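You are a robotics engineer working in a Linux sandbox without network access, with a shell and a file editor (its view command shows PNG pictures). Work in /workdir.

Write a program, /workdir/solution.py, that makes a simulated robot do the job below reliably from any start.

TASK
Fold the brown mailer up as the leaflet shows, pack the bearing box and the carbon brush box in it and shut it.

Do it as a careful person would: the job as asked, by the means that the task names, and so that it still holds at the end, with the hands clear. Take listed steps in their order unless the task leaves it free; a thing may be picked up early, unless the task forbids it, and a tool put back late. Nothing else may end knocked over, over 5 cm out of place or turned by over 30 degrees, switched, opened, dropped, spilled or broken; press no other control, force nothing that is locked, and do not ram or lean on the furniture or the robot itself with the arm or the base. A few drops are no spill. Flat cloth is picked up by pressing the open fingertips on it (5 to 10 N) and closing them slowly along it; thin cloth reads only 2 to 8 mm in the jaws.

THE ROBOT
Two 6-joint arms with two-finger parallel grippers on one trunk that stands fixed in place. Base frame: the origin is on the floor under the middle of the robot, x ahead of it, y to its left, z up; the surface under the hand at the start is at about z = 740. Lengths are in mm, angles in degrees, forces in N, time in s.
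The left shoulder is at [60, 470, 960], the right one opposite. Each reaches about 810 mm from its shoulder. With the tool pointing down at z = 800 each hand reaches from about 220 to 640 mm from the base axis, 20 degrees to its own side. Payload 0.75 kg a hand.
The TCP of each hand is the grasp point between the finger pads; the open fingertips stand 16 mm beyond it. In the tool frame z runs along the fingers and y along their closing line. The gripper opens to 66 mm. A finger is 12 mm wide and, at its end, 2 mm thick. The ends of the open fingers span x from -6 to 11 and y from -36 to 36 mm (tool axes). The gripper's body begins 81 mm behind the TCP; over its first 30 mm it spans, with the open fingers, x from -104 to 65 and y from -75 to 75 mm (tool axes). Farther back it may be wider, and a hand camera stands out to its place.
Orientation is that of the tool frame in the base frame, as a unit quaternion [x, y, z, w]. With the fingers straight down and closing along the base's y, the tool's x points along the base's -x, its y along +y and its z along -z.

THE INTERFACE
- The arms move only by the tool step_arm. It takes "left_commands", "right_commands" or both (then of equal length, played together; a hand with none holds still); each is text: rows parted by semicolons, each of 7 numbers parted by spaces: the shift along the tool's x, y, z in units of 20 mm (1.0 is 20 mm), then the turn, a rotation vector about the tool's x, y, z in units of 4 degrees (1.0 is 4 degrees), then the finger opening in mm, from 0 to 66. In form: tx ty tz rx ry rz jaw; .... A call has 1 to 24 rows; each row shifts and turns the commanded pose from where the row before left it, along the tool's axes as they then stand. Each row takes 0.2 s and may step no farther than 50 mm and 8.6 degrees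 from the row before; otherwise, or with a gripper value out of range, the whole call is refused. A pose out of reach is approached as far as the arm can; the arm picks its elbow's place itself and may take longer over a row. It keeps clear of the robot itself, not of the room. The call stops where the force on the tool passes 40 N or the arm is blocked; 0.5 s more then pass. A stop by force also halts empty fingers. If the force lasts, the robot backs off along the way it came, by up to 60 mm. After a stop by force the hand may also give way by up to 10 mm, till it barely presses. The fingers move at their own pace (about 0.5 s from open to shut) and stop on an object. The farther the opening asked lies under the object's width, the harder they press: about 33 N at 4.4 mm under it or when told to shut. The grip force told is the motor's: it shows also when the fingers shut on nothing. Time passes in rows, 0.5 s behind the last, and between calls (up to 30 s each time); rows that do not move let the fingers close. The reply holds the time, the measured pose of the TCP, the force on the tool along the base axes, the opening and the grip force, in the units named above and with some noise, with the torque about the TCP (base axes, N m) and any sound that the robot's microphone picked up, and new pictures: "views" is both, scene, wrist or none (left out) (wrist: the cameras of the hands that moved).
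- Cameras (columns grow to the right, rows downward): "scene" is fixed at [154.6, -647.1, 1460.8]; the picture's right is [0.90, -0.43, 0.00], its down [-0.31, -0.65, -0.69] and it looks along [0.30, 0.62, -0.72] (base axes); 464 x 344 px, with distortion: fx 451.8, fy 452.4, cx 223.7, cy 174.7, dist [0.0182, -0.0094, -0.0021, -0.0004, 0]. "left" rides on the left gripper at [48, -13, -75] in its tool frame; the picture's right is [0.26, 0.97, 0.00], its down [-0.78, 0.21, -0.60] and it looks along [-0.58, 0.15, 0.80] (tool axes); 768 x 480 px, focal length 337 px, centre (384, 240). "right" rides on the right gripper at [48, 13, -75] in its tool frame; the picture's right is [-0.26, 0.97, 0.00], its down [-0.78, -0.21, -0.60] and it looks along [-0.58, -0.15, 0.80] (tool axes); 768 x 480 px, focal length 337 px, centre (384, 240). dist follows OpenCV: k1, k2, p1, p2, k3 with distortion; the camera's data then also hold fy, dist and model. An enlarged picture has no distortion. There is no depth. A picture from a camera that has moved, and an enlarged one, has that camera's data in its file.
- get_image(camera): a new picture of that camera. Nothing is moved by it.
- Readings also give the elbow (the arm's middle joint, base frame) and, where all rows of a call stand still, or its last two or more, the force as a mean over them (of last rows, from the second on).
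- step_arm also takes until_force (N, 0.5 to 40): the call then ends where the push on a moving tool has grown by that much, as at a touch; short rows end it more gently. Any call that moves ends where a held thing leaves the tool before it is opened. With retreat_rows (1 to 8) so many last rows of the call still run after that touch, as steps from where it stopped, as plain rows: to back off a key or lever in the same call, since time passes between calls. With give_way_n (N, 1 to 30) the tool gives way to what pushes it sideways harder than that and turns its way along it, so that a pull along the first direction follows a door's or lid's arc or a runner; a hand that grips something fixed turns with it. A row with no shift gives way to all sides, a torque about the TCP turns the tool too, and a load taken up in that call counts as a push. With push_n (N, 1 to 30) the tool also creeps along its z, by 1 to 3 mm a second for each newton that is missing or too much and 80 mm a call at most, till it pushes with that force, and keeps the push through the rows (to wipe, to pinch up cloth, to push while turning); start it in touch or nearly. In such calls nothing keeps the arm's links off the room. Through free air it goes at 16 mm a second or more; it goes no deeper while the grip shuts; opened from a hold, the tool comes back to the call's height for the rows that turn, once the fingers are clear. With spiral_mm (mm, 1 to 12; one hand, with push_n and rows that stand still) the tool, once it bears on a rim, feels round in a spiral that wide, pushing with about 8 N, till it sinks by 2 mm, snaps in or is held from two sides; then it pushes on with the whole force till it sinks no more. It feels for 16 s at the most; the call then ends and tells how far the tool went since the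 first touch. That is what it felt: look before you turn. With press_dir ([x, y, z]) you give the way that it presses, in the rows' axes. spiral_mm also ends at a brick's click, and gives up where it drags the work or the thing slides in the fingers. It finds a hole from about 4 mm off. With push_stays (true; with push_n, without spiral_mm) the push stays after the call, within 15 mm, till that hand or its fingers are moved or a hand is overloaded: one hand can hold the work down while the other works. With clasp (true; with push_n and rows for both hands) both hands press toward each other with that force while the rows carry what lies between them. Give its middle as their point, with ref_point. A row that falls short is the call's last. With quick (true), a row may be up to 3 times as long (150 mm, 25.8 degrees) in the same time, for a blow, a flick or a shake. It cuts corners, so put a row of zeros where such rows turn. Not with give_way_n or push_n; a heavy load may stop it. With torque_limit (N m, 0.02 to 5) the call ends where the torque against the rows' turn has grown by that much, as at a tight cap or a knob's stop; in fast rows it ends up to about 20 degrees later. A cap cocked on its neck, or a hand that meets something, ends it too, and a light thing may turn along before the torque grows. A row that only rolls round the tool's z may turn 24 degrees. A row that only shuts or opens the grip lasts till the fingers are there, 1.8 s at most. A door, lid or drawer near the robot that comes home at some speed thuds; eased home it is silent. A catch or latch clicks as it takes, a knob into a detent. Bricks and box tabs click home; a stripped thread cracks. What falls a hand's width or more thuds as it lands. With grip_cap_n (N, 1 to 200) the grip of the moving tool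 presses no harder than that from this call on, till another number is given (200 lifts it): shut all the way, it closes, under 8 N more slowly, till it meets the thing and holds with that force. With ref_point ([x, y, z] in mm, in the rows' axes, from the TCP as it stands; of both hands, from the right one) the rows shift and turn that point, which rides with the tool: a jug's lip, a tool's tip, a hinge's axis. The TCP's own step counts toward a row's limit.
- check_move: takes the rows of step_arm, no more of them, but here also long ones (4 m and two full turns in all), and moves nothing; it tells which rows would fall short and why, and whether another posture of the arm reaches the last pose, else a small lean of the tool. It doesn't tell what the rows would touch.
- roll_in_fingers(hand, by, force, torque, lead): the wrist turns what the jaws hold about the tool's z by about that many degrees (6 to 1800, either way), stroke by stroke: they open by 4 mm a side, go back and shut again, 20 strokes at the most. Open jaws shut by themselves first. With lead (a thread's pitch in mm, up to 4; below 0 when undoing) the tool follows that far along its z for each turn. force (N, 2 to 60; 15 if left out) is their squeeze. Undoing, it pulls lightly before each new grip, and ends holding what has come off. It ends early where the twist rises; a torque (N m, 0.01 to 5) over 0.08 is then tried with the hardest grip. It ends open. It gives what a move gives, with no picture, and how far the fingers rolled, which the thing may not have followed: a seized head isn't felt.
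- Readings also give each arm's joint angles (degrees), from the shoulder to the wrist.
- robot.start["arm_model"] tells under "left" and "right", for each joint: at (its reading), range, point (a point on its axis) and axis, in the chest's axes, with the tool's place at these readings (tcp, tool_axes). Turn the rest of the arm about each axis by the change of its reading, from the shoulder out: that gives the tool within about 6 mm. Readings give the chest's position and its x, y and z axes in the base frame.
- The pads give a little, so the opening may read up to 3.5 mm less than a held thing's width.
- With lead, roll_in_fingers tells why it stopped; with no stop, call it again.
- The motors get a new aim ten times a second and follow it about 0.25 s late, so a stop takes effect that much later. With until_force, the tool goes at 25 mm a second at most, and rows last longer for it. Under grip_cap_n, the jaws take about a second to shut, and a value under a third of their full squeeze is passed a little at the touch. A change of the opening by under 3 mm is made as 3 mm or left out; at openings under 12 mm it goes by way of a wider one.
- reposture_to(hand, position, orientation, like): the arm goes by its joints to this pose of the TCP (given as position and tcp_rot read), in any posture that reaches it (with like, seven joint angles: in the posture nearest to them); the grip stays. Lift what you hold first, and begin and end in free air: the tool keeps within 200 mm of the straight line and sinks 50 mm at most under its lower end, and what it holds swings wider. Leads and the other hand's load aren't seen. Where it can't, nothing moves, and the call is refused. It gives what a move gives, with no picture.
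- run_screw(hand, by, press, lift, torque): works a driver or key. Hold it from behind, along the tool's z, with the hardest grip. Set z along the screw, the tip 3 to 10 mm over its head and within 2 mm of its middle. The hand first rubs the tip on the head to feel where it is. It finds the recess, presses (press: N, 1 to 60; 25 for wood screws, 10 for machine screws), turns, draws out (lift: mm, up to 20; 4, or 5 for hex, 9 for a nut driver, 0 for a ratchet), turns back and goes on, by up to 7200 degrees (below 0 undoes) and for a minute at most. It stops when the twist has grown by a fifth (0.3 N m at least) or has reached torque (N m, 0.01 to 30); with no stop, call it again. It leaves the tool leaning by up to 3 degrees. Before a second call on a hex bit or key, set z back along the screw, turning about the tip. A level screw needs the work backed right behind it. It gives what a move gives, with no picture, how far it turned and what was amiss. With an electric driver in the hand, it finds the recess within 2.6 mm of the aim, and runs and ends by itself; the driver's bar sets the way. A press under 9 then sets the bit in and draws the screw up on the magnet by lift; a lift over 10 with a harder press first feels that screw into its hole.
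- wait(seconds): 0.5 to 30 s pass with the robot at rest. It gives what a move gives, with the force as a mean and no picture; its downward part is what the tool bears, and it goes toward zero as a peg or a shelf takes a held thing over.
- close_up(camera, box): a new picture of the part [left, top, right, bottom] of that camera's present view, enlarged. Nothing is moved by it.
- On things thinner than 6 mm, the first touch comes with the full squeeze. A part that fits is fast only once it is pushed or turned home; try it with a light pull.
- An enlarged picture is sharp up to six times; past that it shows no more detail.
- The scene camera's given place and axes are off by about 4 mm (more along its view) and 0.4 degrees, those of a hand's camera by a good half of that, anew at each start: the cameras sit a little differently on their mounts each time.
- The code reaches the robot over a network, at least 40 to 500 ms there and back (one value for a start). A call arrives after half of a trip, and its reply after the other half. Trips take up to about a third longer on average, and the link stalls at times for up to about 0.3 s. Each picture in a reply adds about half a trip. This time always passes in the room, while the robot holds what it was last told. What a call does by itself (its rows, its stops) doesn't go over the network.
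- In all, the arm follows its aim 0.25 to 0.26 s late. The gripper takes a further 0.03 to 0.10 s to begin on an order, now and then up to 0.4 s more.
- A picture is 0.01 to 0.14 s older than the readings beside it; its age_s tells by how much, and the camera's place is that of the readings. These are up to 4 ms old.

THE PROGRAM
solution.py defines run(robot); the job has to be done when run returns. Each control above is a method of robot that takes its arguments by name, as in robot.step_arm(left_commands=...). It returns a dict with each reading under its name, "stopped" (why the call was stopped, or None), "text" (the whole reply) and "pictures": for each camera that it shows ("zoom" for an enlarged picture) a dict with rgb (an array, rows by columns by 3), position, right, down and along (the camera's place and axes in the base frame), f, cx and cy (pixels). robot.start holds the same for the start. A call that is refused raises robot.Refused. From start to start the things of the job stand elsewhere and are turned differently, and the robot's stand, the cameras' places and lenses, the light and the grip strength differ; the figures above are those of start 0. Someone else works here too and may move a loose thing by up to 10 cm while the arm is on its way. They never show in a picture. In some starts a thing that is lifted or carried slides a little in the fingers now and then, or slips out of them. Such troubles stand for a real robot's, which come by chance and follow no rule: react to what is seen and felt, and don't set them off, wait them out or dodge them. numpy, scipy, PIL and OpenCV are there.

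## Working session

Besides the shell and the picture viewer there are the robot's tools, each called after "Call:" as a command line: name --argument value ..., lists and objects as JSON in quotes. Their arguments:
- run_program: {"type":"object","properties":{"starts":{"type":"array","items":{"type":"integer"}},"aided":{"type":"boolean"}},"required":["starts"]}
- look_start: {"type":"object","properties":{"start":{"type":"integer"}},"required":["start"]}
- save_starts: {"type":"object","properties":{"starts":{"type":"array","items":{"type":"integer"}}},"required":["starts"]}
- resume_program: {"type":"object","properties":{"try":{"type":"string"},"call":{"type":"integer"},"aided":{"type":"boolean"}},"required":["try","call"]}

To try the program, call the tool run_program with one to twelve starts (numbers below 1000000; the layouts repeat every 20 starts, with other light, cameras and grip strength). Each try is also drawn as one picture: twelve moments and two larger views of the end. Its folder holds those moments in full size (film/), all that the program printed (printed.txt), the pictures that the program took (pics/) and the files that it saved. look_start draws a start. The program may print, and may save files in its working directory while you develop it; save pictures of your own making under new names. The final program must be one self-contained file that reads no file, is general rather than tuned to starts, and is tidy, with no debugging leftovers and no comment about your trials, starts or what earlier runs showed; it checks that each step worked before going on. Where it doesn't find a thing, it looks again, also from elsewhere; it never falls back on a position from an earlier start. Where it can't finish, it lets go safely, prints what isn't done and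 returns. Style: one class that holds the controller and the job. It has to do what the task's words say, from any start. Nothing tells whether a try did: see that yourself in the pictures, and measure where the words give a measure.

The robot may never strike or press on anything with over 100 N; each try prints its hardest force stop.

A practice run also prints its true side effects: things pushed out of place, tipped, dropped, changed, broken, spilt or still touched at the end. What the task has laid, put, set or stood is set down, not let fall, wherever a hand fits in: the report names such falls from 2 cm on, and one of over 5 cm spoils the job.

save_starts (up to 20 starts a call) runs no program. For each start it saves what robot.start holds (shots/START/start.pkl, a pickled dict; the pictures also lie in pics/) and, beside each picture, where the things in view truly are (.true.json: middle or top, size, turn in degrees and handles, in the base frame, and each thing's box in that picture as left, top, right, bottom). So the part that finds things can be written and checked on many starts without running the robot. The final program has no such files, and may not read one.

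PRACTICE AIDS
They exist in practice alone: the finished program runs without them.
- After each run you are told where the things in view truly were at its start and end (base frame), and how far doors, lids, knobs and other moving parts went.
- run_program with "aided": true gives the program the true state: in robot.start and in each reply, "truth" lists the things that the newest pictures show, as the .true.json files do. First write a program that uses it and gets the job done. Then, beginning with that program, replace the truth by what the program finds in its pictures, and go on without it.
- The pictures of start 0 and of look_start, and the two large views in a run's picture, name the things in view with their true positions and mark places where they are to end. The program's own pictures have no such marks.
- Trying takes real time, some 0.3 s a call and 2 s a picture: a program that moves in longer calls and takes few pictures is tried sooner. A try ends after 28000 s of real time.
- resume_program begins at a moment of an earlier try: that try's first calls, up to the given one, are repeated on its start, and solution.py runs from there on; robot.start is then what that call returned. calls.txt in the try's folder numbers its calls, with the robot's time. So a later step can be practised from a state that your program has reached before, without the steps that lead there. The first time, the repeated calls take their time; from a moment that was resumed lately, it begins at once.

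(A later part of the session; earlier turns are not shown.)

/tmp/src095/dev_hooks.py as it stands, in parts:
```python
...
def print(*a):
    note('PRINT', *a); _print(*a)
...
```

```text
truly, at the end (base frame, mm): green plug middle [348.0, -368.0, 770.0], turned -90.0 degrees; black plug middle [310.0, -368.0, 770.0], turned -90.0 degrees; brown plug middle [386.0, -368.0, 770.0], turned -90.0 degrees; brown mailer left wall top middle [377.0, 92.0, 796.0], turned to 92.6 degrees (shut 90.0, open 0.0); brown mailer right wall top middle [386.0, -88.0, 797.0], turned to 89.5 degrees (shut 90.0, open 0.0); blue plug middle [424.0, -368.0, 770.0], turned -90.0 degrees; brown mailer left outer wall middle [377.0, 96.0, 769.0], turned to 89.5 degrees (shut 90.0, open 0.0); brown mailer right outer wall middle [386.0, -91.0, 769.0], turned to 89.5 degrees (shut 90.0, open 0.0); brown mailer left lid wing middle [378.0, 85.0, 774.0], turned to 88.9 degrees (shut 90.0, open 0.0); brown mailer right lid wing middle [386.0, -80.0, 774.0], turned to 88.9 degrees (shut 90.0, open 0.0); brown mailer left inner wall middle [377.0, 89.0, 769.0], turned to 86.7 degrees (shut 90.0, open 0.0); brown mailer right inner wall middle [386.0, -84.0, 770.0], turned to 89.7 degrees (shut 90.0, open 0.0); brown mailer lid middle [382.0, 2.0, 794.0], turned to 91.3 degrees (shut 90.0, open 0.0); brown mailer front wall middle [325.0, 0.0, 769.0], turned to 89.3 degrees (shut 90.0, open 0.0); brown mailer tuck flap middle [328.0, 0.0, 768.0], turned to 88.2 degrees (shut 90.0, open 0.0); brown mailer back wall middle [438.0, 5.0, 769.0], turned to 91.1 degrees (shut 90.0, open 0.0)
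truly, parts that move: brown mailer left inner wall turns from 90 (shut) to 0 (open) degrees: 0 at the start, 0 to 110.2 on the way, 86.7 at the end; brown mailer left wall top turns from 90 (shut) to 0 (open) degrees: 0 at the start, 0 to 98.1 on the way, 92.6 at the end; brown mailer left outer wall turns from 90 (shut) to 0 (open) degrees: -0 at the start, -6.3 to 90.6 on the way, 89.5 at the end; brown mailer left back ear turns from 90 (shut) to 0 (open) degrees: 0 at the start, -47.4 to 153.2 on the way, 89.5 at the end; brown mailer left front ear turns from 90 (shut) to 0 (open) degrees: -0 at the start, -40.3 to 155.4 on the way, 89.5 at the end; brown mailer left lid wing turns from 90 (shut) to 0 (open) degrees: 0 at the start, -1 to 153.5 on the way, 88.9 at the end; brown mailer back wall turns from 90 (shut) to 0 (open) degrees: -0 at the start, -0 to 153.6 on the way, 91.1 at the end; brown mailer front wall turns from 90 (shut) to 0 (open) degrees: 0 at the start, 0 to 149.8 on the way, 89.3 at the end
Trouble: the bearing box isn't in the fingers
The mailer is folded, packed and shut.

start 118: the program ran to its end; ended at 1732 s after 983 calls; force stops 0; side effects: none; picture: runs/095_start118/film.png
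truly, at the start (base frame, mm): brown mailer middle [348.0, 139.0, 741.0], turned -92.0 degrees; bearing box middle [470.0, 332.0, 749.0], turned 39.0 degrees; brown mailer inside top [352.0, 139.0, 743.0], turned -92.0 degrees; carbon brush box middle [353.0, -198.0, 748.0], turned 93.0 degrees; brown mailer left inner wall middle [356.0, 321.0, 741.0], turned to 0.0 degrees (shut 90.0, open 0.0); brown mailer left wall top middle [355.0, 291.0, 741.0], turned to 0.0 degrees (shut 90.0, open 0.0); brown mailer left back ear middle [436.0, 250.0, 741.0], turned to 0.0 degrees (shut 90.0, open 0.0); brown mailer left outer wall middle [353.0, 260.0, 741.0], turned to -0.0 degrees (shut 90.0, open 0.0); brown mailer right inner wall middle [340.0, -43.0, 741.0], turned to 0.0 degrees (shut 90.0, open 0.0); brown mailer right wall top middle [341.0, -12.0, 741.0], turned to 0.0 degrees (shut 90.0, open 0.0); brown mailer right front ear middle [260.0, 28.0, 741.0], turned to -0.0 degrees (shut 90.0, open 0.0); brown mailer right outer wall middle [343.0, 19.0, 741.0], turned to -0.0 degrees (shut 90.0, open 0.0); brown mailer left lid wing middle [520.0, 234.0, 741.0], turned to 0.0 degrees (shut 90.0, open 0.0); brown mailer left front ear middle [270.0, 258.0, 741.0], turned to -0.0 degrees (shut 90.0, open 0.0); brown mailer right back ear middle [426.0, 21.0, 741.0], turned to 0.0 degrees (shut 90.0, open 0.0); brown mailer front wall middle [264.0, 143.0, 741.0], turned to 0.0 degrees (shut 90.0, open 0.0)
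truly, at the end (base frame, mm): green plug middle [348.0, -368.0, 770.0], turned -90.0 degrees; black plug middle [310.0, -368.0, 770.0], turned -90.0 degrees; brown plug middle [386.0, -368.0, 770.0], turned -90.0 degrees; brown mailer left wall top middle [374.0, 93.0, 796.0], turned to 91.8 degrees (shut 90.0, open 0.0); brown mailer right wall top middle [378.0, -87.0, 796.0], turned to 93.2 degrees (shut 90.0, open 0.0); blue plug middle [424.0, -368.0, 770.0], turned -90.0 degrees; brown mailer left outer wall middle [374.0, 96.0, 769.0], turned to 89.5 degrees (shut 90.0, open 0.0); brown mailer right outer wall middle [378.0, -91.0, 769.0], turned to 89.5 degrees (shut 90.0, open 0.0); brown mailer left lid wing middle [374.0, 85.0, 774.0], turned to 88.9 degrees (shut 90.0, open 0.0); brown mailer right lid wing middle [378.0, -79.0, 774.0], turned to 89.4 degrees (shut 90.0, open 0.0); brown mailer left inner wall middle [374.0, 89.0, 769.0], turned to 87.5 degrees (shut 90.0, open 0.0); brown mailer right inner wall middle [378.0, -83.0, 769.0], turned to 86.0 degrees (shut 90.0, open 0.0); brown mailer lid middle [377.0, 3.0, 794.0], turned to 91.3 degrees (shut 90.0, open 0.0); brown mailer front wall middle [319.0, 2.0, 769.0], turned to 89.3 degrees (shut 90.0, open 0.0); brown mailer tuck flap middle [322.0, 2.0, 768.0], turned to 88.2 degrees (shut 90.0, open 0.0); brown mailer back wall middle [432.0, 4.0, 769.0], turned to 91.1 degrees (shut 90.0, open 0.0)
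truly, parts that move: brown mailer left inner wall turns from 90 (shut) to 0 (open) degrees: 0 at the start, 0 to 109.1 on the way, 87.5 at the end; brown mailer left wall top turns from 90 (shut) to 0 (open) degrees: 0 at the start, 0 to 97.5 on the way, 91.8 at the end; brown mailer left back ear turns from 90 (shut) to 0 (open) degrees: 0 at the start, -39 to 151.6 on the way, 89.5 at the end; brown mailer left outer wall turns from 90 (shut) to 0 (open) degrees: -0 at the start, -6.4 to 90.9 on the way, 89.5 at the end; brown mailer right inner wall turns from 90 (shut) to 0 (open) degrees: 0 at the start, 0 to 115.8 on the way, 86 at the end; brown mailer right wall top turns from 90 (shut) to 0 (open) degrees: 0 at the start, 0 to 98.1 on the way, 93.2 at the end; brown mailer right front ear turns from 90 (shut) to 0 (open) degrees: -0 at the start, -39.1 to 156.6 on the way, 89.5 at the end; brown mailer right outer wall turns from 90 (shut) to 0 (open) degrees: -0 at the start, -3.9 to 90.6 on the way, 89.5 at the end
The mailer is folded, packed and shut.

start 119: the program ran to its end; ended at 1587 s after 1035 calls; force stops 2, the hardest at 40 N; side effects: none; picture: runs/095_start119/film.png
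truly, at the start (base frame, mm): brown mailer middle [344.0, 12.0, 741.0], turned -86.0 degrees; bearing box middle [393.0, 255.0, 749.0], turned -58.0 degrees; brown mailer inside top [348.0, 12.0, 743.0], turned -86.0 degrees; carbon brush box middle [459.0, -254.0, 748.0], turned -146.0 degrees; brown mailer right wall top middle [355.0, -140.0, 741.0], turned to 0.0 degrees (shut 90.0, open 0.0); brown mailer right inner wall middle [357.0, -170.0, 741.0], turned to 0.0 degrees (shut 90.0, open 0.0); brown mailer right outer wall middle [353.0, -109.0, 741.0], turned to -0.0 degrees (shut 90.0, open 0.0); brown mailer left outer wall middle [336.0, 132.0, 741.0], turned to -0.0 degrees (shut 90.0, open 0.0); brown mailer left wall top middle [334.0, 163.0, 741.0], turned to 0.0 degrees (shut 90.0, open 0.0); brown mailer right front ear middle [270.0, -109.0, 741.0], turned to -0.0 degrees (shut 90.0, open 0.0); brown mailer left inner wall middle [331.0, 193.0, 741.0], turned to 0.0 degrees (shut 90.0, open 0.0); brown mailer left front ear middle [254.0, 120.0, 741.0], turned to -0.0 degrees (shut 90.0, open 0.0); brown mailer left back ear middle [419.0, 132.0, 741.0], turned to 0.0 degrees (shut 90.0, open 0.0); brown mailer right back ear middle [435.0, -97.0, 741.0], turned to 0.0 degrees (shut 90.0, open 0.0); brown mailer front wall middle [261.0, 6.0, 741.0], turned to 0.0 degrees (shut 90.0, open 0.0); brown mailer back wall middle [428.0, 18.0, 741.0], turned to -0.0 degrees (shut 90.0, open 0.0)
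truly, at the end (base frame, mm): brown mailer left wall top middle [375.0, 89.0, 796.0], turned to 93.2 degrees (shut 90.0, open 0.0); brown mailer right wall top middle [385.0, -91.0, 796.0], turned to 93.4 degrees (shut 90.0, open 0.0); brown mailer left outer wall middle [375.0, 93.0, 769.0], turned to 89.5 degrees (shut 90.0, open 0.0); brown mailer left lid wing middle [376.0, 82.0, 774.0], turned to 88.9 degrees (shut 90.0, open 0.0); brown mailer right outer wall middle [385.0, -94.0, 769.0], turned to 89.5 degrees (shut 90.0, open 0.0); brown mailer left inner wall middle [375.0, 86.0, 769.0], turned to 86.0 degrees (shut 90.0, open 0.0); brown mailer right lid wing middle [385.0, -83.0, 774.0], turned to 88.9 degrees (shut 90.0, open 0.0); brown mailer right inner wall middle [385.0, -87.0, 769.0], turned to 85.8 degrees (shut 90.0, open 0.0); green plug middle [348.0, -468.0, 770.0], turned -90.0 degrees; black plug middle [310.0, -468.0, 770.0], turned -90.0 degrees; brown plug middle [386.0, -468.0, 770.0], turned -90.0 degrees; brown mailer lid middle [381.0, -1.0, 794.0], turned to 91.5 degrees (shut 90.0, open 0.0); blue plug middle [424.0, -468.0, 770.0], turned -90.0 degrees; brown mailer front wall middle [323.0, -4.0, 769.0], turned to 89.3 degrees (shut 90.0, open 0.0); brown mailer tuck flap middle [326.0, -4.0, 768.0], turned to 88.0 degrees (shut 90.0, open 0.0); brown mailer back wall middle [436.0, 3.0, 769.0], turned to 90.9 degrees (shut 90.0, open 0.0)
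truly, parts that move: brown mailer right wall top turns from 90 (shut) to 0 (open) degrees: 0 at the start, 0 to 98.2 on the way, 93.4 at the end; brown mailer right inner wall turns from 90 (shut) to 0 (open) degrees: 0 at the start, 0 to 110.4 on the way, 85.8 at the end; brown mailer right outer wall turns from 90 (shut) to 0 (open) degrees: -0 at the start, -3.8 to 90.5 on the way, 89.5 at the end; brown mailer left outer wall turns from 90 (shut) to 0 (open) degrees: -0 at the start, -6.2 to 91.8 on the way, 89.5 at the end; brown mailer left wall top turns from 90 (shut) to 0 (open) degrees: 0 at the start, 0 to 96.8 on the way, 93.2 at the end; brown mailer right front ear turns from 90 (shut) to 0 (open) degrees: -0 at the start, -21.5 to 155.5 on the way, 89.5 at the end; brown mailer left inner wall turns from 90 (shut) to 0 (open) degrees: 0 at the start, 0 to 111.4 on the way, 86 at the end; brown mailer left front ear turns from 90 (shut) to 0 (open) degrees: -0 at the start, -21.5 to 156.5 on the way, 89.5 at the end
Trouble: a move was stopped: stopped in row 4 (left hand): the force on the tool passed its limit at 40 N (the readings are from after the stop); the commanded pose is now the measured one
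The mailer is folded, packed and shut.

start 120: the program ran to its end; ended at 1623 s after 981 calls; force stops 0; side effects: none; picture: runs/095_start120/film.png
truly, at the start (base frame, mm): brown mailer middle [357.0, -37.0, 741.0], turned -59.0 degrees; bearing box middle [464.0, 227.0, 749.0], turned 65.0 degrees; carbon brush box middle [345.0, -319.0, 748.0], turned -41.0 degrees; brown mailer left back ear middle [369.0, 104.0, 741.0], turned to 0.0 degrees (shut 90.0, open 0.0); brown mailer left lid wing middle [448.0, 137.0, 741.0], turned to 0.0 degrees (shut 90.0, open 0.0); brown mailer left outer wall middle [295.0, 66.0, 741.0], turned to -0.0 degrees (shut 90.0, open 0.0); brown mailer left wall top middle [279.0, 93.0, 741.0], turned to 0.0 degrees (shut 90.0, open 0.0); brown mailer back wall middle [429.0, 6.0, 741.0], turned to -0.0 degrees (shut 90.0, open 0.0); brown mailer left inner wall middle [263.0, 119.0, 741.0], turned to 0.0 degrees (shut 90.0, open 0.0); brown mailer lid middle [500.0, 49.0, 741.0], turned to -0.0 degrees (shut 90.0, open 0.0); brown mailer right inner wall middle [451.0, -193.0, 741.0], turned to 0.0 degrees (shut 90.0, open 0.0); blue plug middle [424.0, -468.0, 770.0], turned -90.0 degrees; brown plug middle [386.0, -468.0, 770.0], turned -90.0 degrees; brown mailer right wall top middle [436.0, -167.0, 741.0], turned to 0.0 degrees (shut 90.0, open 0.0); brown mailer right front ear middle [346.0, -178.0, 741.0], turned to -0.0 degrees (shut 90.0, open 0.0); green plug middle [348.0, -468.0, 770.0], turned -90.0 degrees
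truly, at the end (base frame, mm): brown mailer left wall top middle [374.0, 81.0, 796.0], turned to 93.0 degrees (shut 90.0, open 0.0); brown mailer right wall top middle [382.0, -99.0, 797.0], turned to 88.8 degrees (shut 90.0, open 0.0); brown mailer left outer wall middle [374.0, 84.0, 769.0], turned to 89.5 degrees (shut 90.0, open 0.0); brown mailer left lid wing middle [375.0, 73.0, 774.0], turned to 88.9 degrees (shut 90.0, open 0.0); brown mailer right outer wall middle [383.0, -103.0, 769.0], turned to 89.5 degrees (shut 90.0, open 0.0); brown mailer left inner wall middle [375.0, 77.0, 769.0], turned to 86.2 degrees (shut 90.0, open 0.0); brown mailer right lid wing middle [382.0, -92.0, 774.0], turned to 88.9 degrees (shut 90.0, open 0.0); brown mailer right inner wall middle [382.0, -96.0, 770.0], turned to 90.4 degrees (shut 90.0, open 0.0); green plug middle [348.0, -468.0, 770.0], turned -90.0 degrees; black plug middle [310.0, -468.0, 770.0], turned -90.0 degrees; brown plug middle [386.0, -468.0, 770.0], turned -90.0 degrees; blue plug middle [424.0, -468.0, 770.0], turned -90.0 degrees; brown mailer lid middle [379.0, -9.0, 794.0], turned to 91.5 degrees (shut 90.0, open 0.0); brown mailer front wall middle [322.0, -12.0, 769.0], turned to 89.3 degrees (shut 90.0, open 0.0); brown mailer tuck flap middle [325.0, -12.0, 768.0], turned to 88.0 degrees (shut 90.0, open 0.0); brown mailer back wall middle [434.0, -7.0, 769.0], turned to 90.9 degrees (shut 90.0, open 0.0)
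truly, parts that move: brown mailer left back ear turns from 90 (shut) to 0 (open) degrees: 0 at the start, -46.5 to 150 on the way, 89.5 at the end; brown mailer left lid wing turns from 90 (shut) to 0 (open) degrees: 0 at the start, -1.2 to 153.3 on the way, 88.9 at the end; brown mailer left outer wall turns from 90 (shut) to 0 (open) degrees: -0 at the start, -6.2 to 90.5 on the way, 89.5 at the end; brown mailer left wall top turns from 90 (shut) to 0 (open) degrees: 0 at the start, 0 to 98.1 on the way, 93 at the end; brown mailer back wall turns from 90 (shut) to 0 (open) degrees: -0 at the start, -0 to 153.3 on the way, 90.9 at the end; brown mailer left inner wall turns from 90 (shut) to 0 (open) degrees: 0 at the start, 0 to 113.6 on the way, 86.2 at the end; brown mailer lid turns from 90 (shut) to 0 (open) degrees: -0 at the start, -2.6 to 91.5 on the way, 91.5 at the end; brown mailer right inner wall turns from 90 (shut) to 0 (open) degrees: 0 at the start, 0 to 110.1 on the way, 90.4 at the end
Trouble: the bearing box isn't in the fingers
The mailer is folded, packed and shut.

start 121: the program ran to its end; ended at 1857 s after 1075 calls; force stops 0; side effects: none; picture: runs/095_start121/film.png
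truly, at the start (base frame, mm): brown mailer middle [355.0, 30.0, 741.0], turned -120.0 degrees; bearing box middle [456.0, 352.0, 749.0], turned -76.0 degrees; brown mailer inside top [358.0, 28.0, 743.0], turned -120.0 degrees; carbon brush box middle [340.0, -280.0, 748.0], turned 112.0 degrees; brown mailer left front ear middle [340.0, 171.0, 741.0], turned to -0.0 degrees (shut 90.0, open 0.0); brown mailer right back ear middle [370.0, -111.0, 741.0], turned to 0.0 degrees (shut 90.0, open 0.0); brown mailer right outer wall middle [295.0, -75.0, 741.0], turned to -0.0 degrees (shut 90.0, open 0.0); brown mailer right wall top middle [279.0, -102.0, 741.0], turned to 0.0 degrees (shut 90.0, open 0.0); brown mailer right inner wall middle [264.0, -128.0, 741.0], turned to 0.0 degrees (shut 90.0, open 0.0); brown mailer left wall top middle [430.0, 162.0, 741.0], turned to 0.0 degrees (shut 90.0, open 0.0); brown mailer left inner wall middle [445.0, 188.0, 741.0], turned to 0.0 degrees (shut 90.0, open 0.0); brown mailer left outer wall middle [415.0, 135.0, 741.0], turned to -0.0 degrees (shut 90.0, open 0.0); brown mailer right lid wing middle [450.0, -142.0, 741.0], turned to 0.0 degrees (shut 90.0, open 0.0); brown mailer back wall middle [428.0, -12.0, 741.0], turned to -0.0 degrees (shut 90.0, open 0.0); brown mailer right front ear middle [226.0, -29.0, 741.0], turned to -0.0 degrees (shut 90.0, open 0.0); brown mailer front wall middle [282.0, 72.0, 741.0], turned to 0.0 degrees (shut 90.0, open 0.0)
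truly, at the end (base frame, mm): green plug middle [348.0, -368.0, 770.0], turned -90.0 degrees; black plug middle [310.0, -368.0, 770.0], turned -90.0 degrees; brown plug middle [386.0, -368.0, 770.0], turned -90.0 degrees; brown mailer left wall top middle [367.0, 92.0, 796.0], turned to 92.3 degrees (shut 90.0, open 0.0); brown mailer right wall top middle [375.0, -89.0, 797.0], turned to 90.0 degrees (shut 90.0, open 0.0); blue plug middle [424.0, -368.0, 770.0], turned -90.0 degrees; brown mailer left outer wall middle [367.0, 95.0, 769.0], turned to 89.5 degrees (shut 90.0, open 0.0); brown mailer right outer wall middle [375.0, -92.0, 769.0], turned to 89.5 degrees (shut 90.0, open 0.0); brown mailer left lid wing middle [368.0, 84.0, 774.0], turned to 88.9 degrees (shut 90.0, open 0.0); brown mailer left inner wall middle [368.0, 88.0, 769.0], turned to 87.0 degrees (shut 90.0, open 0.0); brown mailer right lid wing middle [374.0, -81.0, 774.0], turned to 89.4 degrees (shut 90.0, open 0.0); brown mailer right inner wall middle [374.0, -85.0, 769.0], turned to 89.2 degrees (shut 90.0, open 0.0); brown mailer lid middle [371.0, 1.0, 794.0], turned to 91.2 degrees (shut 90.0, open 0.0); brown mailer front wall middle [314.0, -1.0, 769.0], turned to 89.2 degrees (shut 90.0, open 0.0); brown mailer tuck flap middle [317.0, -1.0, 768.0], turned to 88.3 degrees (shut 90.0, open 0.0); brown mailer back wall middle [427.0, 4.0, 769.0], turned to 91.2 degrees (shut 90.0, open 0.0)
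truly, parts that move: brown mailer left front ear turns from 90 (shut) to 0 (open) degrees: -0 at the start, -36.4 to 157.7 on the way, 89.5 at the end; brown mailer right back ear turns from 90 (shut) to 0 (open) degrees: 0 at the start, -32.7 to 155.3 on the way, 89.5 at the end; brown mailer right outer wall turns from 90 (shut) to 0 (open) degrees: -0 at the start, -4.3 to 90.6 on the way, 89.5 at the end; brown mailer right wall top turns from 90 (shut) to 0 (open) degrees: 0 at the start, 0 to 98.2 on the way, 90 at the end; brown mailer right inner wall turns from 90 (shut) to 0 (open) degrees: 0 at the start, 0 to 110.6 on the way, 89.2 at the end; brown mailer left wall top turns from 90 (shut) to 0 (open) degrees: 0 at the start, 0 to 98 on the way, 92.3 at the end; brown mailer left inner wall turns from 90 (shut) to 0 (open) degrees: 0 at the start, -0.1 to 109.9 on the way, 87 at the end; brown mailer left outer wall turns from 90 (shut) to 0 (open) degrees: -0 at the start, -6.3 to 90.5 on the way, 89.5 at the end
The mailer is folded, packed and shut.

start 122: the program ran to its end; ended at 1511 s after 988 calls; force stops 0; side effects: none; picture: runs/095_start122/film.png
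truly, at the start (base frame, mm): brown mailer middle [340.0, -144.0, 741.0], turned -105.0 degrees; bearing box middle [415.0, 164.0, 749.0], turned -87.0 degrees; brown mailer inside top [344.0, -145.0, 743.0], turned -105.0 degrees; carbon brush box middle [417.0, -440.0, 748.0], turned 177.0 degrees; brown mailer right inner wall middle [292.0, -320.0, 741.0], turned to 0.0 degrees (shut 90.0, open 0.0); brown mailer right wall top middle [300.0, -290.0, 741.0], turned to 0.0 degrees (shut 90.0, open 0.0); brown mailer right back ear middle [389.0, -277.0, 741.0], turned to 0.0 degrees (shut 90.0, open 0.0); brown mailer right outer wall middle [308.0, -261.0, 741.0], turned to -0.0 degrees (shut 90.0, open 0.0); green plug middle [348.0, -568.0, 770.0], turned -90.0 degrees; black plug middle [310.0, -568.0, 770.0], turned -90.0 degrees; brown plug middle [386.0, -568.0, 770.0], turned -90.0 degrees; blue plug middle [424.0, -568.0, 770.0], turned -90.0 degrees; brown mailer right lid wing middle [475.0, -287.0, 741.0], turned to 0.0 degrees (shut 90.0, open 0.0); brown mailer right front ear middle [230.0, -233.0, 741.0], turned to -0.0 degrees (shut 90.0, open 0.0); brown mailer back wall middle [421.0, -166.0, 741.0], turned to -0.0 degrees (shut 90.0, open 0.0); brown mailer left front ear middle [291.0, -11.0, 741.0], turned to -0.0 degrees (shut 90.0, open 0.0)
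truly, at the end (base frame, mm): brown mailer left wall top middle [377.0, 84.0, 796.0], turned to 92.7 degrees (shut 90.0, open 0.0); brown mailer right wall top middle [388.0, -97.0, 796.0], turned to 91.6 degrees (shut 90.0, open 0.0); brown mailer left outer wall middle [377.0, 87.0, 769.0], turned to 89.5 degrees (shut 90.0, open 0.0); brown mailer left lid wing middle [378.0, 75.0, 774.0], turned to 89.6 degrees (shut 90.0, open 0.0); brown mailer left inner wall middle [378.0, 80.0, 769.0], turned to 86.6 degrees (shut 90.0, open 0.0); brown mailer right outer wall middle [388.0, -100.0, 769.0], turned to 89.5 degrees (shut 90.0, open 0.0); brown mailer right lid wing middle [387.0, -89.0, 774.0], turned to 88.9 degrees (shut 90.0, open 0.0); brown mailer right inner wall middle [387.0, -93.0, 769.0], turned to 87.6 degrees (shut 90.0, open 0.0); folded work shorts middle [412.0, 387.0, 764.0], turned -89.0 degrees; folded work shorts middle [403.0, 382.0, 748.0], turned -91.0 degrees; brown mailer lid middle [383.0, -7.0, 794.0], turned to 91.3 degrees (shut 90.0, open 0.0); brown mailer front wall middle [326.0, -10.0, 769.0], turned to 89.3 degrees (shut 90.0, open 0.0); brown mailer tuck flap middle [329.0, -10.0, 768.0], turned to 88.2 degrees (shut 90.0, open 0.0); brown mailer back wall middle [438.0, -3.0, 769.0], turned to 91.1 degrees (shut 90.0, open 0.0); green plug middle [348.0, -568.0, 770.0], turned -90.0 degrees; black plug middle [310.0, -568.0, 770.0], turned -90.0 degrees
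truly, parts that move: brown mailer right inner wall turns from 90 (shut) to 0 (open) degrees: 0 at the start, -0.1 to 109.8 on the way, 87.6 at the end; brown mailer right wall top turns from 90 (shut) to 0 (open) degrees: 0 at the start, 0 to 98.1 on the way, 91.6 at the end; brown mailer right back ear turns from 90 (shut) to 0 (open) degrees: 0 at the start, -37.3 to 155 on the way, 89.5 at the end; brown mailer right outer wall turns from 90 (shut) to 0 (open) degrees: -0 at the start, -4.1 to 90.5 on the way, 89.5 at the end; brown mailer right lid wing turns from 90 (shut) to 0 (open) degrees: 0 at the start, -19.6 to 157.2 on the way, 88.9 at the end; brown mailer right front ear turns from 90 (shut) to 0 (open) degrees: -0 at the start, -64.2 to 157.5 on the way, 89.5 at the end; brown mailer back wall turns from 90 (shut) to 0 (open) degrees: -0 at the start, -0 to 150.9 on the way, 91.1 at the end; brown mailer left front ear turns from 90 (shut) to 0 (open) degrees: -0 at the start, -64.2 to 155.8 on the way, 89.5 at the end
Trouble: the carbon brush box isn't in the fingers
The mailer is folded, packed and shut.

start 123: the program ran to its end; ended at 1548 s after 974 calls; force stops 0; side effects: none; picture: runs/095_start123/film.png
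truly, at the start (base frame, mm): brown mailer middle [400.0, -139.0, 741.0], turned -92.0 degrees; bearing box middle [515.0, 159.0, 749.0], turned -105.0 degrees; brown mailer inside top [404.0, -139.0, 743.0], turned -92.0 degrees; carbon brush box middle [510.0, -423.0, 748.0], turned -62.0 degrees; brown mailer left front ear middle [321.0, -21.0, 741.0], turned to -0.0 degrees (shut 90.0, open 0.0); brown mailer left wall top middle [405.0, 13.0, 741.0], turned to 0.0 degrees (shut 90.0, open 0.0); brown mailer left outer wall middle [404.0, -18.0, 741.0], turned to -0.0 degrees (shut 90.0, open 0.0); brown mailer left inner wall middle [407.0, 43.0, 741.0], turned to 0.0 degrees (shut 90.0, open 0.0); brown mailer right wall top middle [394.0, -291.0, 741.0], turned to 0.0 degrees (shut 90.0, open 0.0); brown mailer right inner wall middle [393.0, -321.0, 741.0], turned to 0.0 degrees (shut 90.0, open 0.0); brown mailer right outer wall middle [395.0, -260.0, 741.0], turned to -0.0 degrees (shut 90.0, open 0.0); brown mailer left back ear middle [487.0, -27.0, 741.0], turned to 0.0 degrees (shut 90.0, open 0.0); brown mailer right back ear middle [478.0, -257.0, 741.0], turned to 0.0 degrees (shut 90.0, open 0.0); brown mailer front wall middle [316.0, -136.0, 741.0], turned to 0.0 degrees (shut 90.0, open 0.0); brown mailer right front ear middle [313.0, -250.0, 741.0], turned to -0.0 degrees (shut 90.0, open 0.0); brown mailer back wall middle [484.0, -142.0, 741.0], turned to -0.0 degrees (shut 90.0, open 0.0)
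truly, at the end (base frame, mm): brown mailer left wall top middle [374.0, 79.0, 796.0], turned to 92.8 degrees (shut 90.0, open 0.0); brown mailer right wall top middle [377.0, -101.0, 796.0], turned to 90.6 degrees (shut 90.0, open 0.0); brown mailer left outer wall middle [374.0, 82.0, 769.0], turned to 89.5 degrees (shut 90.0, open 0.0); brown mailer right outer wall middle [377.0, -105.0, 769.0], turned to 89.5 degrees (shut 90.0, open 0.0); brown mailer left lid wing middle [374.0, 71.0, 774.0], turned to 90.6 degrees (shut 90.0, open 0.0); brown mailer left inner wall middle [374.0, 75.0, 769.0], turned to 86.4 degrees (shut 90.0, open 0.0); brown mailer right lid wing middle [378.0, -93.0, 774.0], turned to 89.3 degrees (shut 90.0, open 0.0); brown mailer right inner wall middle [377.0, -98.0, 769.0], turned to 88.7 degrees (shut 90.0, open 0.0); folded work shorts middle [462.0, 387.0, 764.0], turned -89.0 degrees; brown mailer lid middle [376.0, -11.0, 794.0], turned to 91.5 degrees (shut 90.0, open 0.0); folded work shorts middle [453.0, 382.0, 748.0], turned -91.0 degrees; brown mailer front wall middle [319.0, -12.0, 769.0], turned to 89.3 degrees (shut 90.0, open 0.0); brown mailer tuck flap middle [322.0, -12.0, 768.0], turned to 88.0 degrees (shut 90.0, open 0.0); brown mailer back wall middle [432.0, -10.0, 769.0], turned to 90.9 degrees (shut 90.0, open 0.0); black plug middle [360.0, -568.0, 770.0], turned -90.0 degrees; green plug middle [398.0, -568.0, 770.0], turned -90.0 degrees
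truly, parts that move: brown mailer left front ear turns from 90 (shut) to 0 (open) degrees: -0 at the start, -29 to 156.1 on the way, 89.5 at the end; brown mailer left wall top turns from 90 (shut) to 0 (open) degrees: 0 at the start, 0 to 98.1 on the way, 92.8 at the end; brown mailer left outer wall turns from 90 (shut) to 0 (open) degrees: -0 at the start, -6.4 to 90.5 on the way, 89.5 at the end; brown mailer left inner wall turns from 90 (shut) to 0 (open) degrees: 0 at the start, 0 to 111.4 on the way, 86.4 at the end; brown mailer right wall top turns from 90 (shut) to 0 (open) degrees: 0 at the start, 0 to 98.2 on the way, 90.6 at the end; brown mailer right inner wall turns from 90 (shut) to 0 (open) degrees: 0 at the start, 0 to 113.7 on the way, 88.7 at the end; brown mailer right outer wall turns from 90 (shut) to 0 (open) degrees: -0 at the start, -4.2 to 90.6 on the way, 89.5 at the end; brown mailer left back ear turns from 90 (shut) to 0 (open) degrees: 0 at the start, -34.8 to 154.2 on the way, 89.5 at the end
The mailer is folded, packed and shut.
```

```bash
cd /workdir; ls runs/095_start116 runs/095_start116/film; ls runs/095_start116/pics | tail -24 | tr '\n' ' '; python3 - <<'EOF'
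import glob,cv2,numpy as np
rows=[]
for s in range(112,124):
    fs=sorted(glob.glob(f'/workdir/runs/095_start{s}/pics/*.png'),key=lambda f:int(f.split('/')[-1].split('_')[0]))
    r=[f for f in fs if f.endswith('right.png')]
    ims=[]
    for f in (r[-3],r[-1]):
        im=cv2.imread(f)[20:320,240:540].copy(); cv2.putText(im,f"{s} {f.split('/')[-1][:-10]}",(5,20),0,0.6,(0,255,0),2); ims.append(cv2.resize(im,(250,250),interpolation=cv2.INTER_AREA))
    rows.append(np.hstack(ims))
cv2.imwrite('/workdir/view/m.png',np.vstack([np.hstack(rows[k:k+3]) for k in range(0,12,3)]))
EOF
```

```text
runs/095_start116:
calls.txt
film
film.png
pics
printed.txt
solution.py

runs/095_start116/film:
00_0s.png
01_47s.png
02_92s.png
03_153s.png
04_248s.png
05_382s.png
06_615s.png
07_762s.png
08_942s.png
09_1159s.png
10_1429s.png
11_1732s.png
925_left.json 925_left.png 929_right.json 929_right.png 933_left.json 933_left.png 935_right.json 935_right.png 941_right.json 941_right.png 967_left.json 967_left.png 969_right.json 969_right.png 972_left.json 972_left.png 977_right.json 977_right.png 980_left.json 980_left.png 982_right.json 982_right.png 987_left.json 987_left.png 
```

View /workdir/view/m.png

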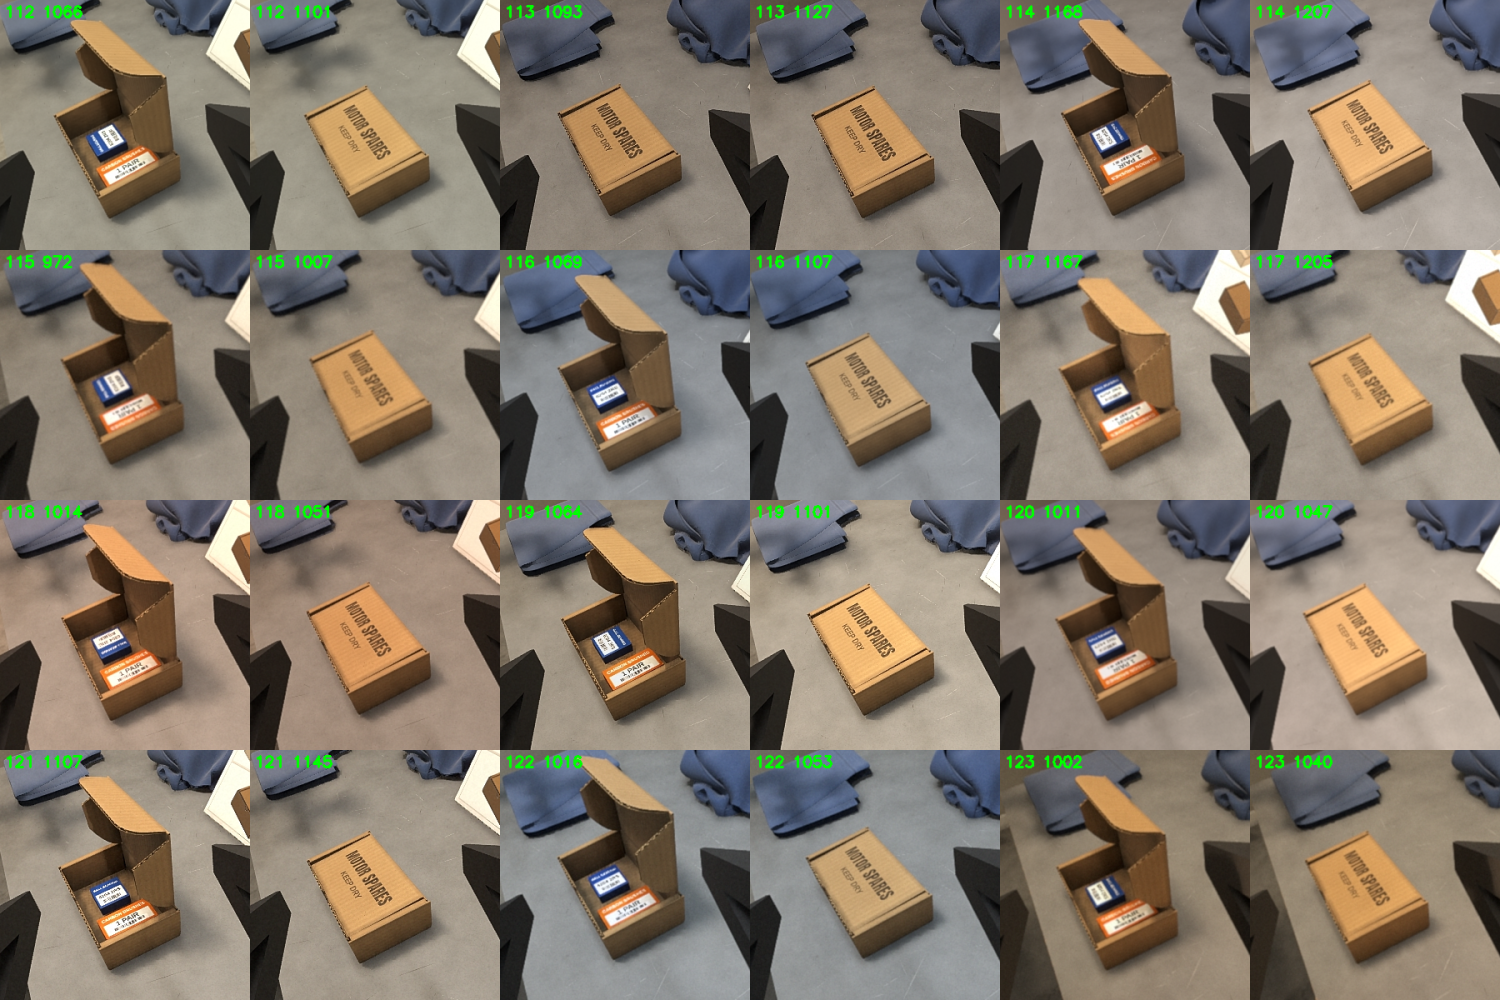

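```bash
cd /workdir; python3 - <<'EOF'
import glob,cv2,numpy as np
s=113
fs=sorted(glob.glob(f'/workdir/runs/095_start{s}/pics/*.png'),key=lambda f:int(f.split('/')[-1].split('_')[0]))
ims=[]
for f in fs[-12:]:
    im=cv2.imread(f)[20:320,240:540].copy(); cv2.putText(im,f"{s} {f.split('/')[-1][:-4]}",(5,20),0,0.6,(0,255,0),2); ims.append(cv2.resize(im,(250,250),interpolation=cv2.INTER_AREA))
cv2.imwrite('/workdir/view/m.png',np.vstack([np.hstack(ims[k:k+6]) for k in (0,6)]))
EOF
cat runs/095_start119/printed.txt; grep -n -i "stop\|force" runs/095_start119/calls.txt | head; sed -n 1,3p runs/095_start119/calls.txt; for s in 116 117 120 122; do echo $s; grep -i -n "left the tool\|thud\|slip" runs/095_start$s/calls.txt | head -5; done
```

```text
Trouble: a move was stopped: stopped in row 4 (left hand): the force on the tool passed its limit at 40 N (the readings are from after the stop); the commanded pose is now the measured one
The mailer is folded, packed and shut.
1 2.7 s reposture_to
2 5.4 s reposture_to
3 6.5 s wait
116
117
120
122
```

View /workdir/view/m.png

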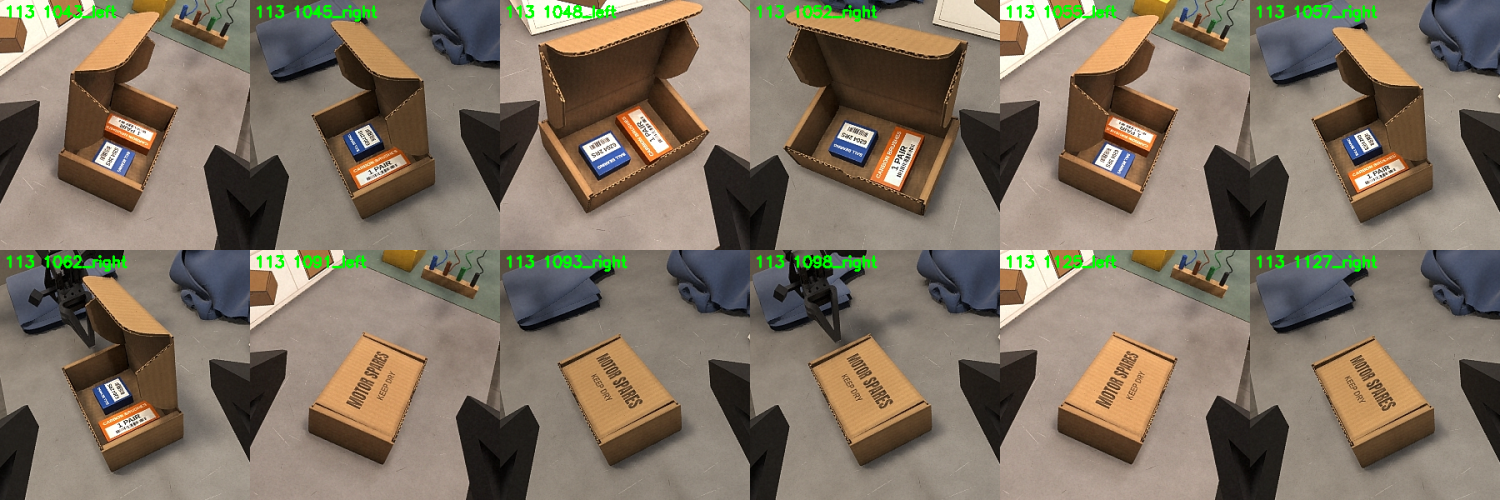

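```bash
cd /workdir; cmp solution.py /tmp/sol095.py && echo same; wc -l solution.py; python3 -c "import ast;t=ast.parse(open('solution.py').read());print([ (type(n).__name__,getattr(n,'name','')) for n in t.body if isinstance(n,(ast.ClassDef,ast.FunctionDef))])"; grep -n -i -E "truth|pickle|open\(|imwrite|\.save\(|trial|start [0-9]|run [0-9]" solution.py | head; ls
```

```text
same
1500 solution.py
[('ClassDef', 'Failed'), ('FunctionDef', 'vec'), ('FunctionDef', 'unit'), ('FunctionDef', 'cos_sin'), ('FunctionDef', 'wrap'), ('FunctionDef', 'angle_from'), ('FunctionDef', 'turn'), ('FunctionDef', 'turn_of'), ('FunctionDef', 'square'), ('FunctionDef', 'from_quaternion'), ('FunctionDef', 'to_quaternion'), ('FunctionDef', 'frame'), ('FunctionDef', 'on_bench'), ('FunctionDef', 'place_of'), ('FunctionDef', 'nudge'), ('FunctionDef', 'offset_of'), ('FunctionDef', 'inverse'), ('FunctionDef', 'apply'), ('FunctionDef', 'about'), ('FunctionDef', 'blend'), ('FunctionDef', 'near'), ('FunctionDef', 'heading'), ('FunctionDef', 'lean'), ('FunctionDef', 'aim'), ('FunctionDef', 'above'), ('FunctionDef', 'looking'), ('FunctionDef', 'keys_from'), ('FunctionDef', 'from_gripper'), ('FunctionDef', 'blank_panels'), ('FunctionDef', 'make_shape'), ('FunctionDef', 'small_box'), ('FunctionDef', 'fold'), ('FunctionDef', 'placed'), ('FunctionDef', 'surface'), ('FunctionDef', 'project'), ('FunctionDef', 'sample'), ('FunctionDef', 'bench_grid'), ('FunctionDef', 'colours_at'), ('FunctionDef', 'bench_colour'), ('FunctionDef', 'cluttered'), ('FunctionDef', 'tint'), ('FunctionDef', 'shadow'), ('FunctionDef', 'contour'), ('FunctionDef', 'edge_gaps'), ('FunctionDef', 'locate'), ('FunctionDef', 'spot'), ('ClassDef', 'MailerPacker'), ('FunctionDef', 'run')]
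dev
exp
pics
runs
shots
solution.py
src
start0
tools
view
```

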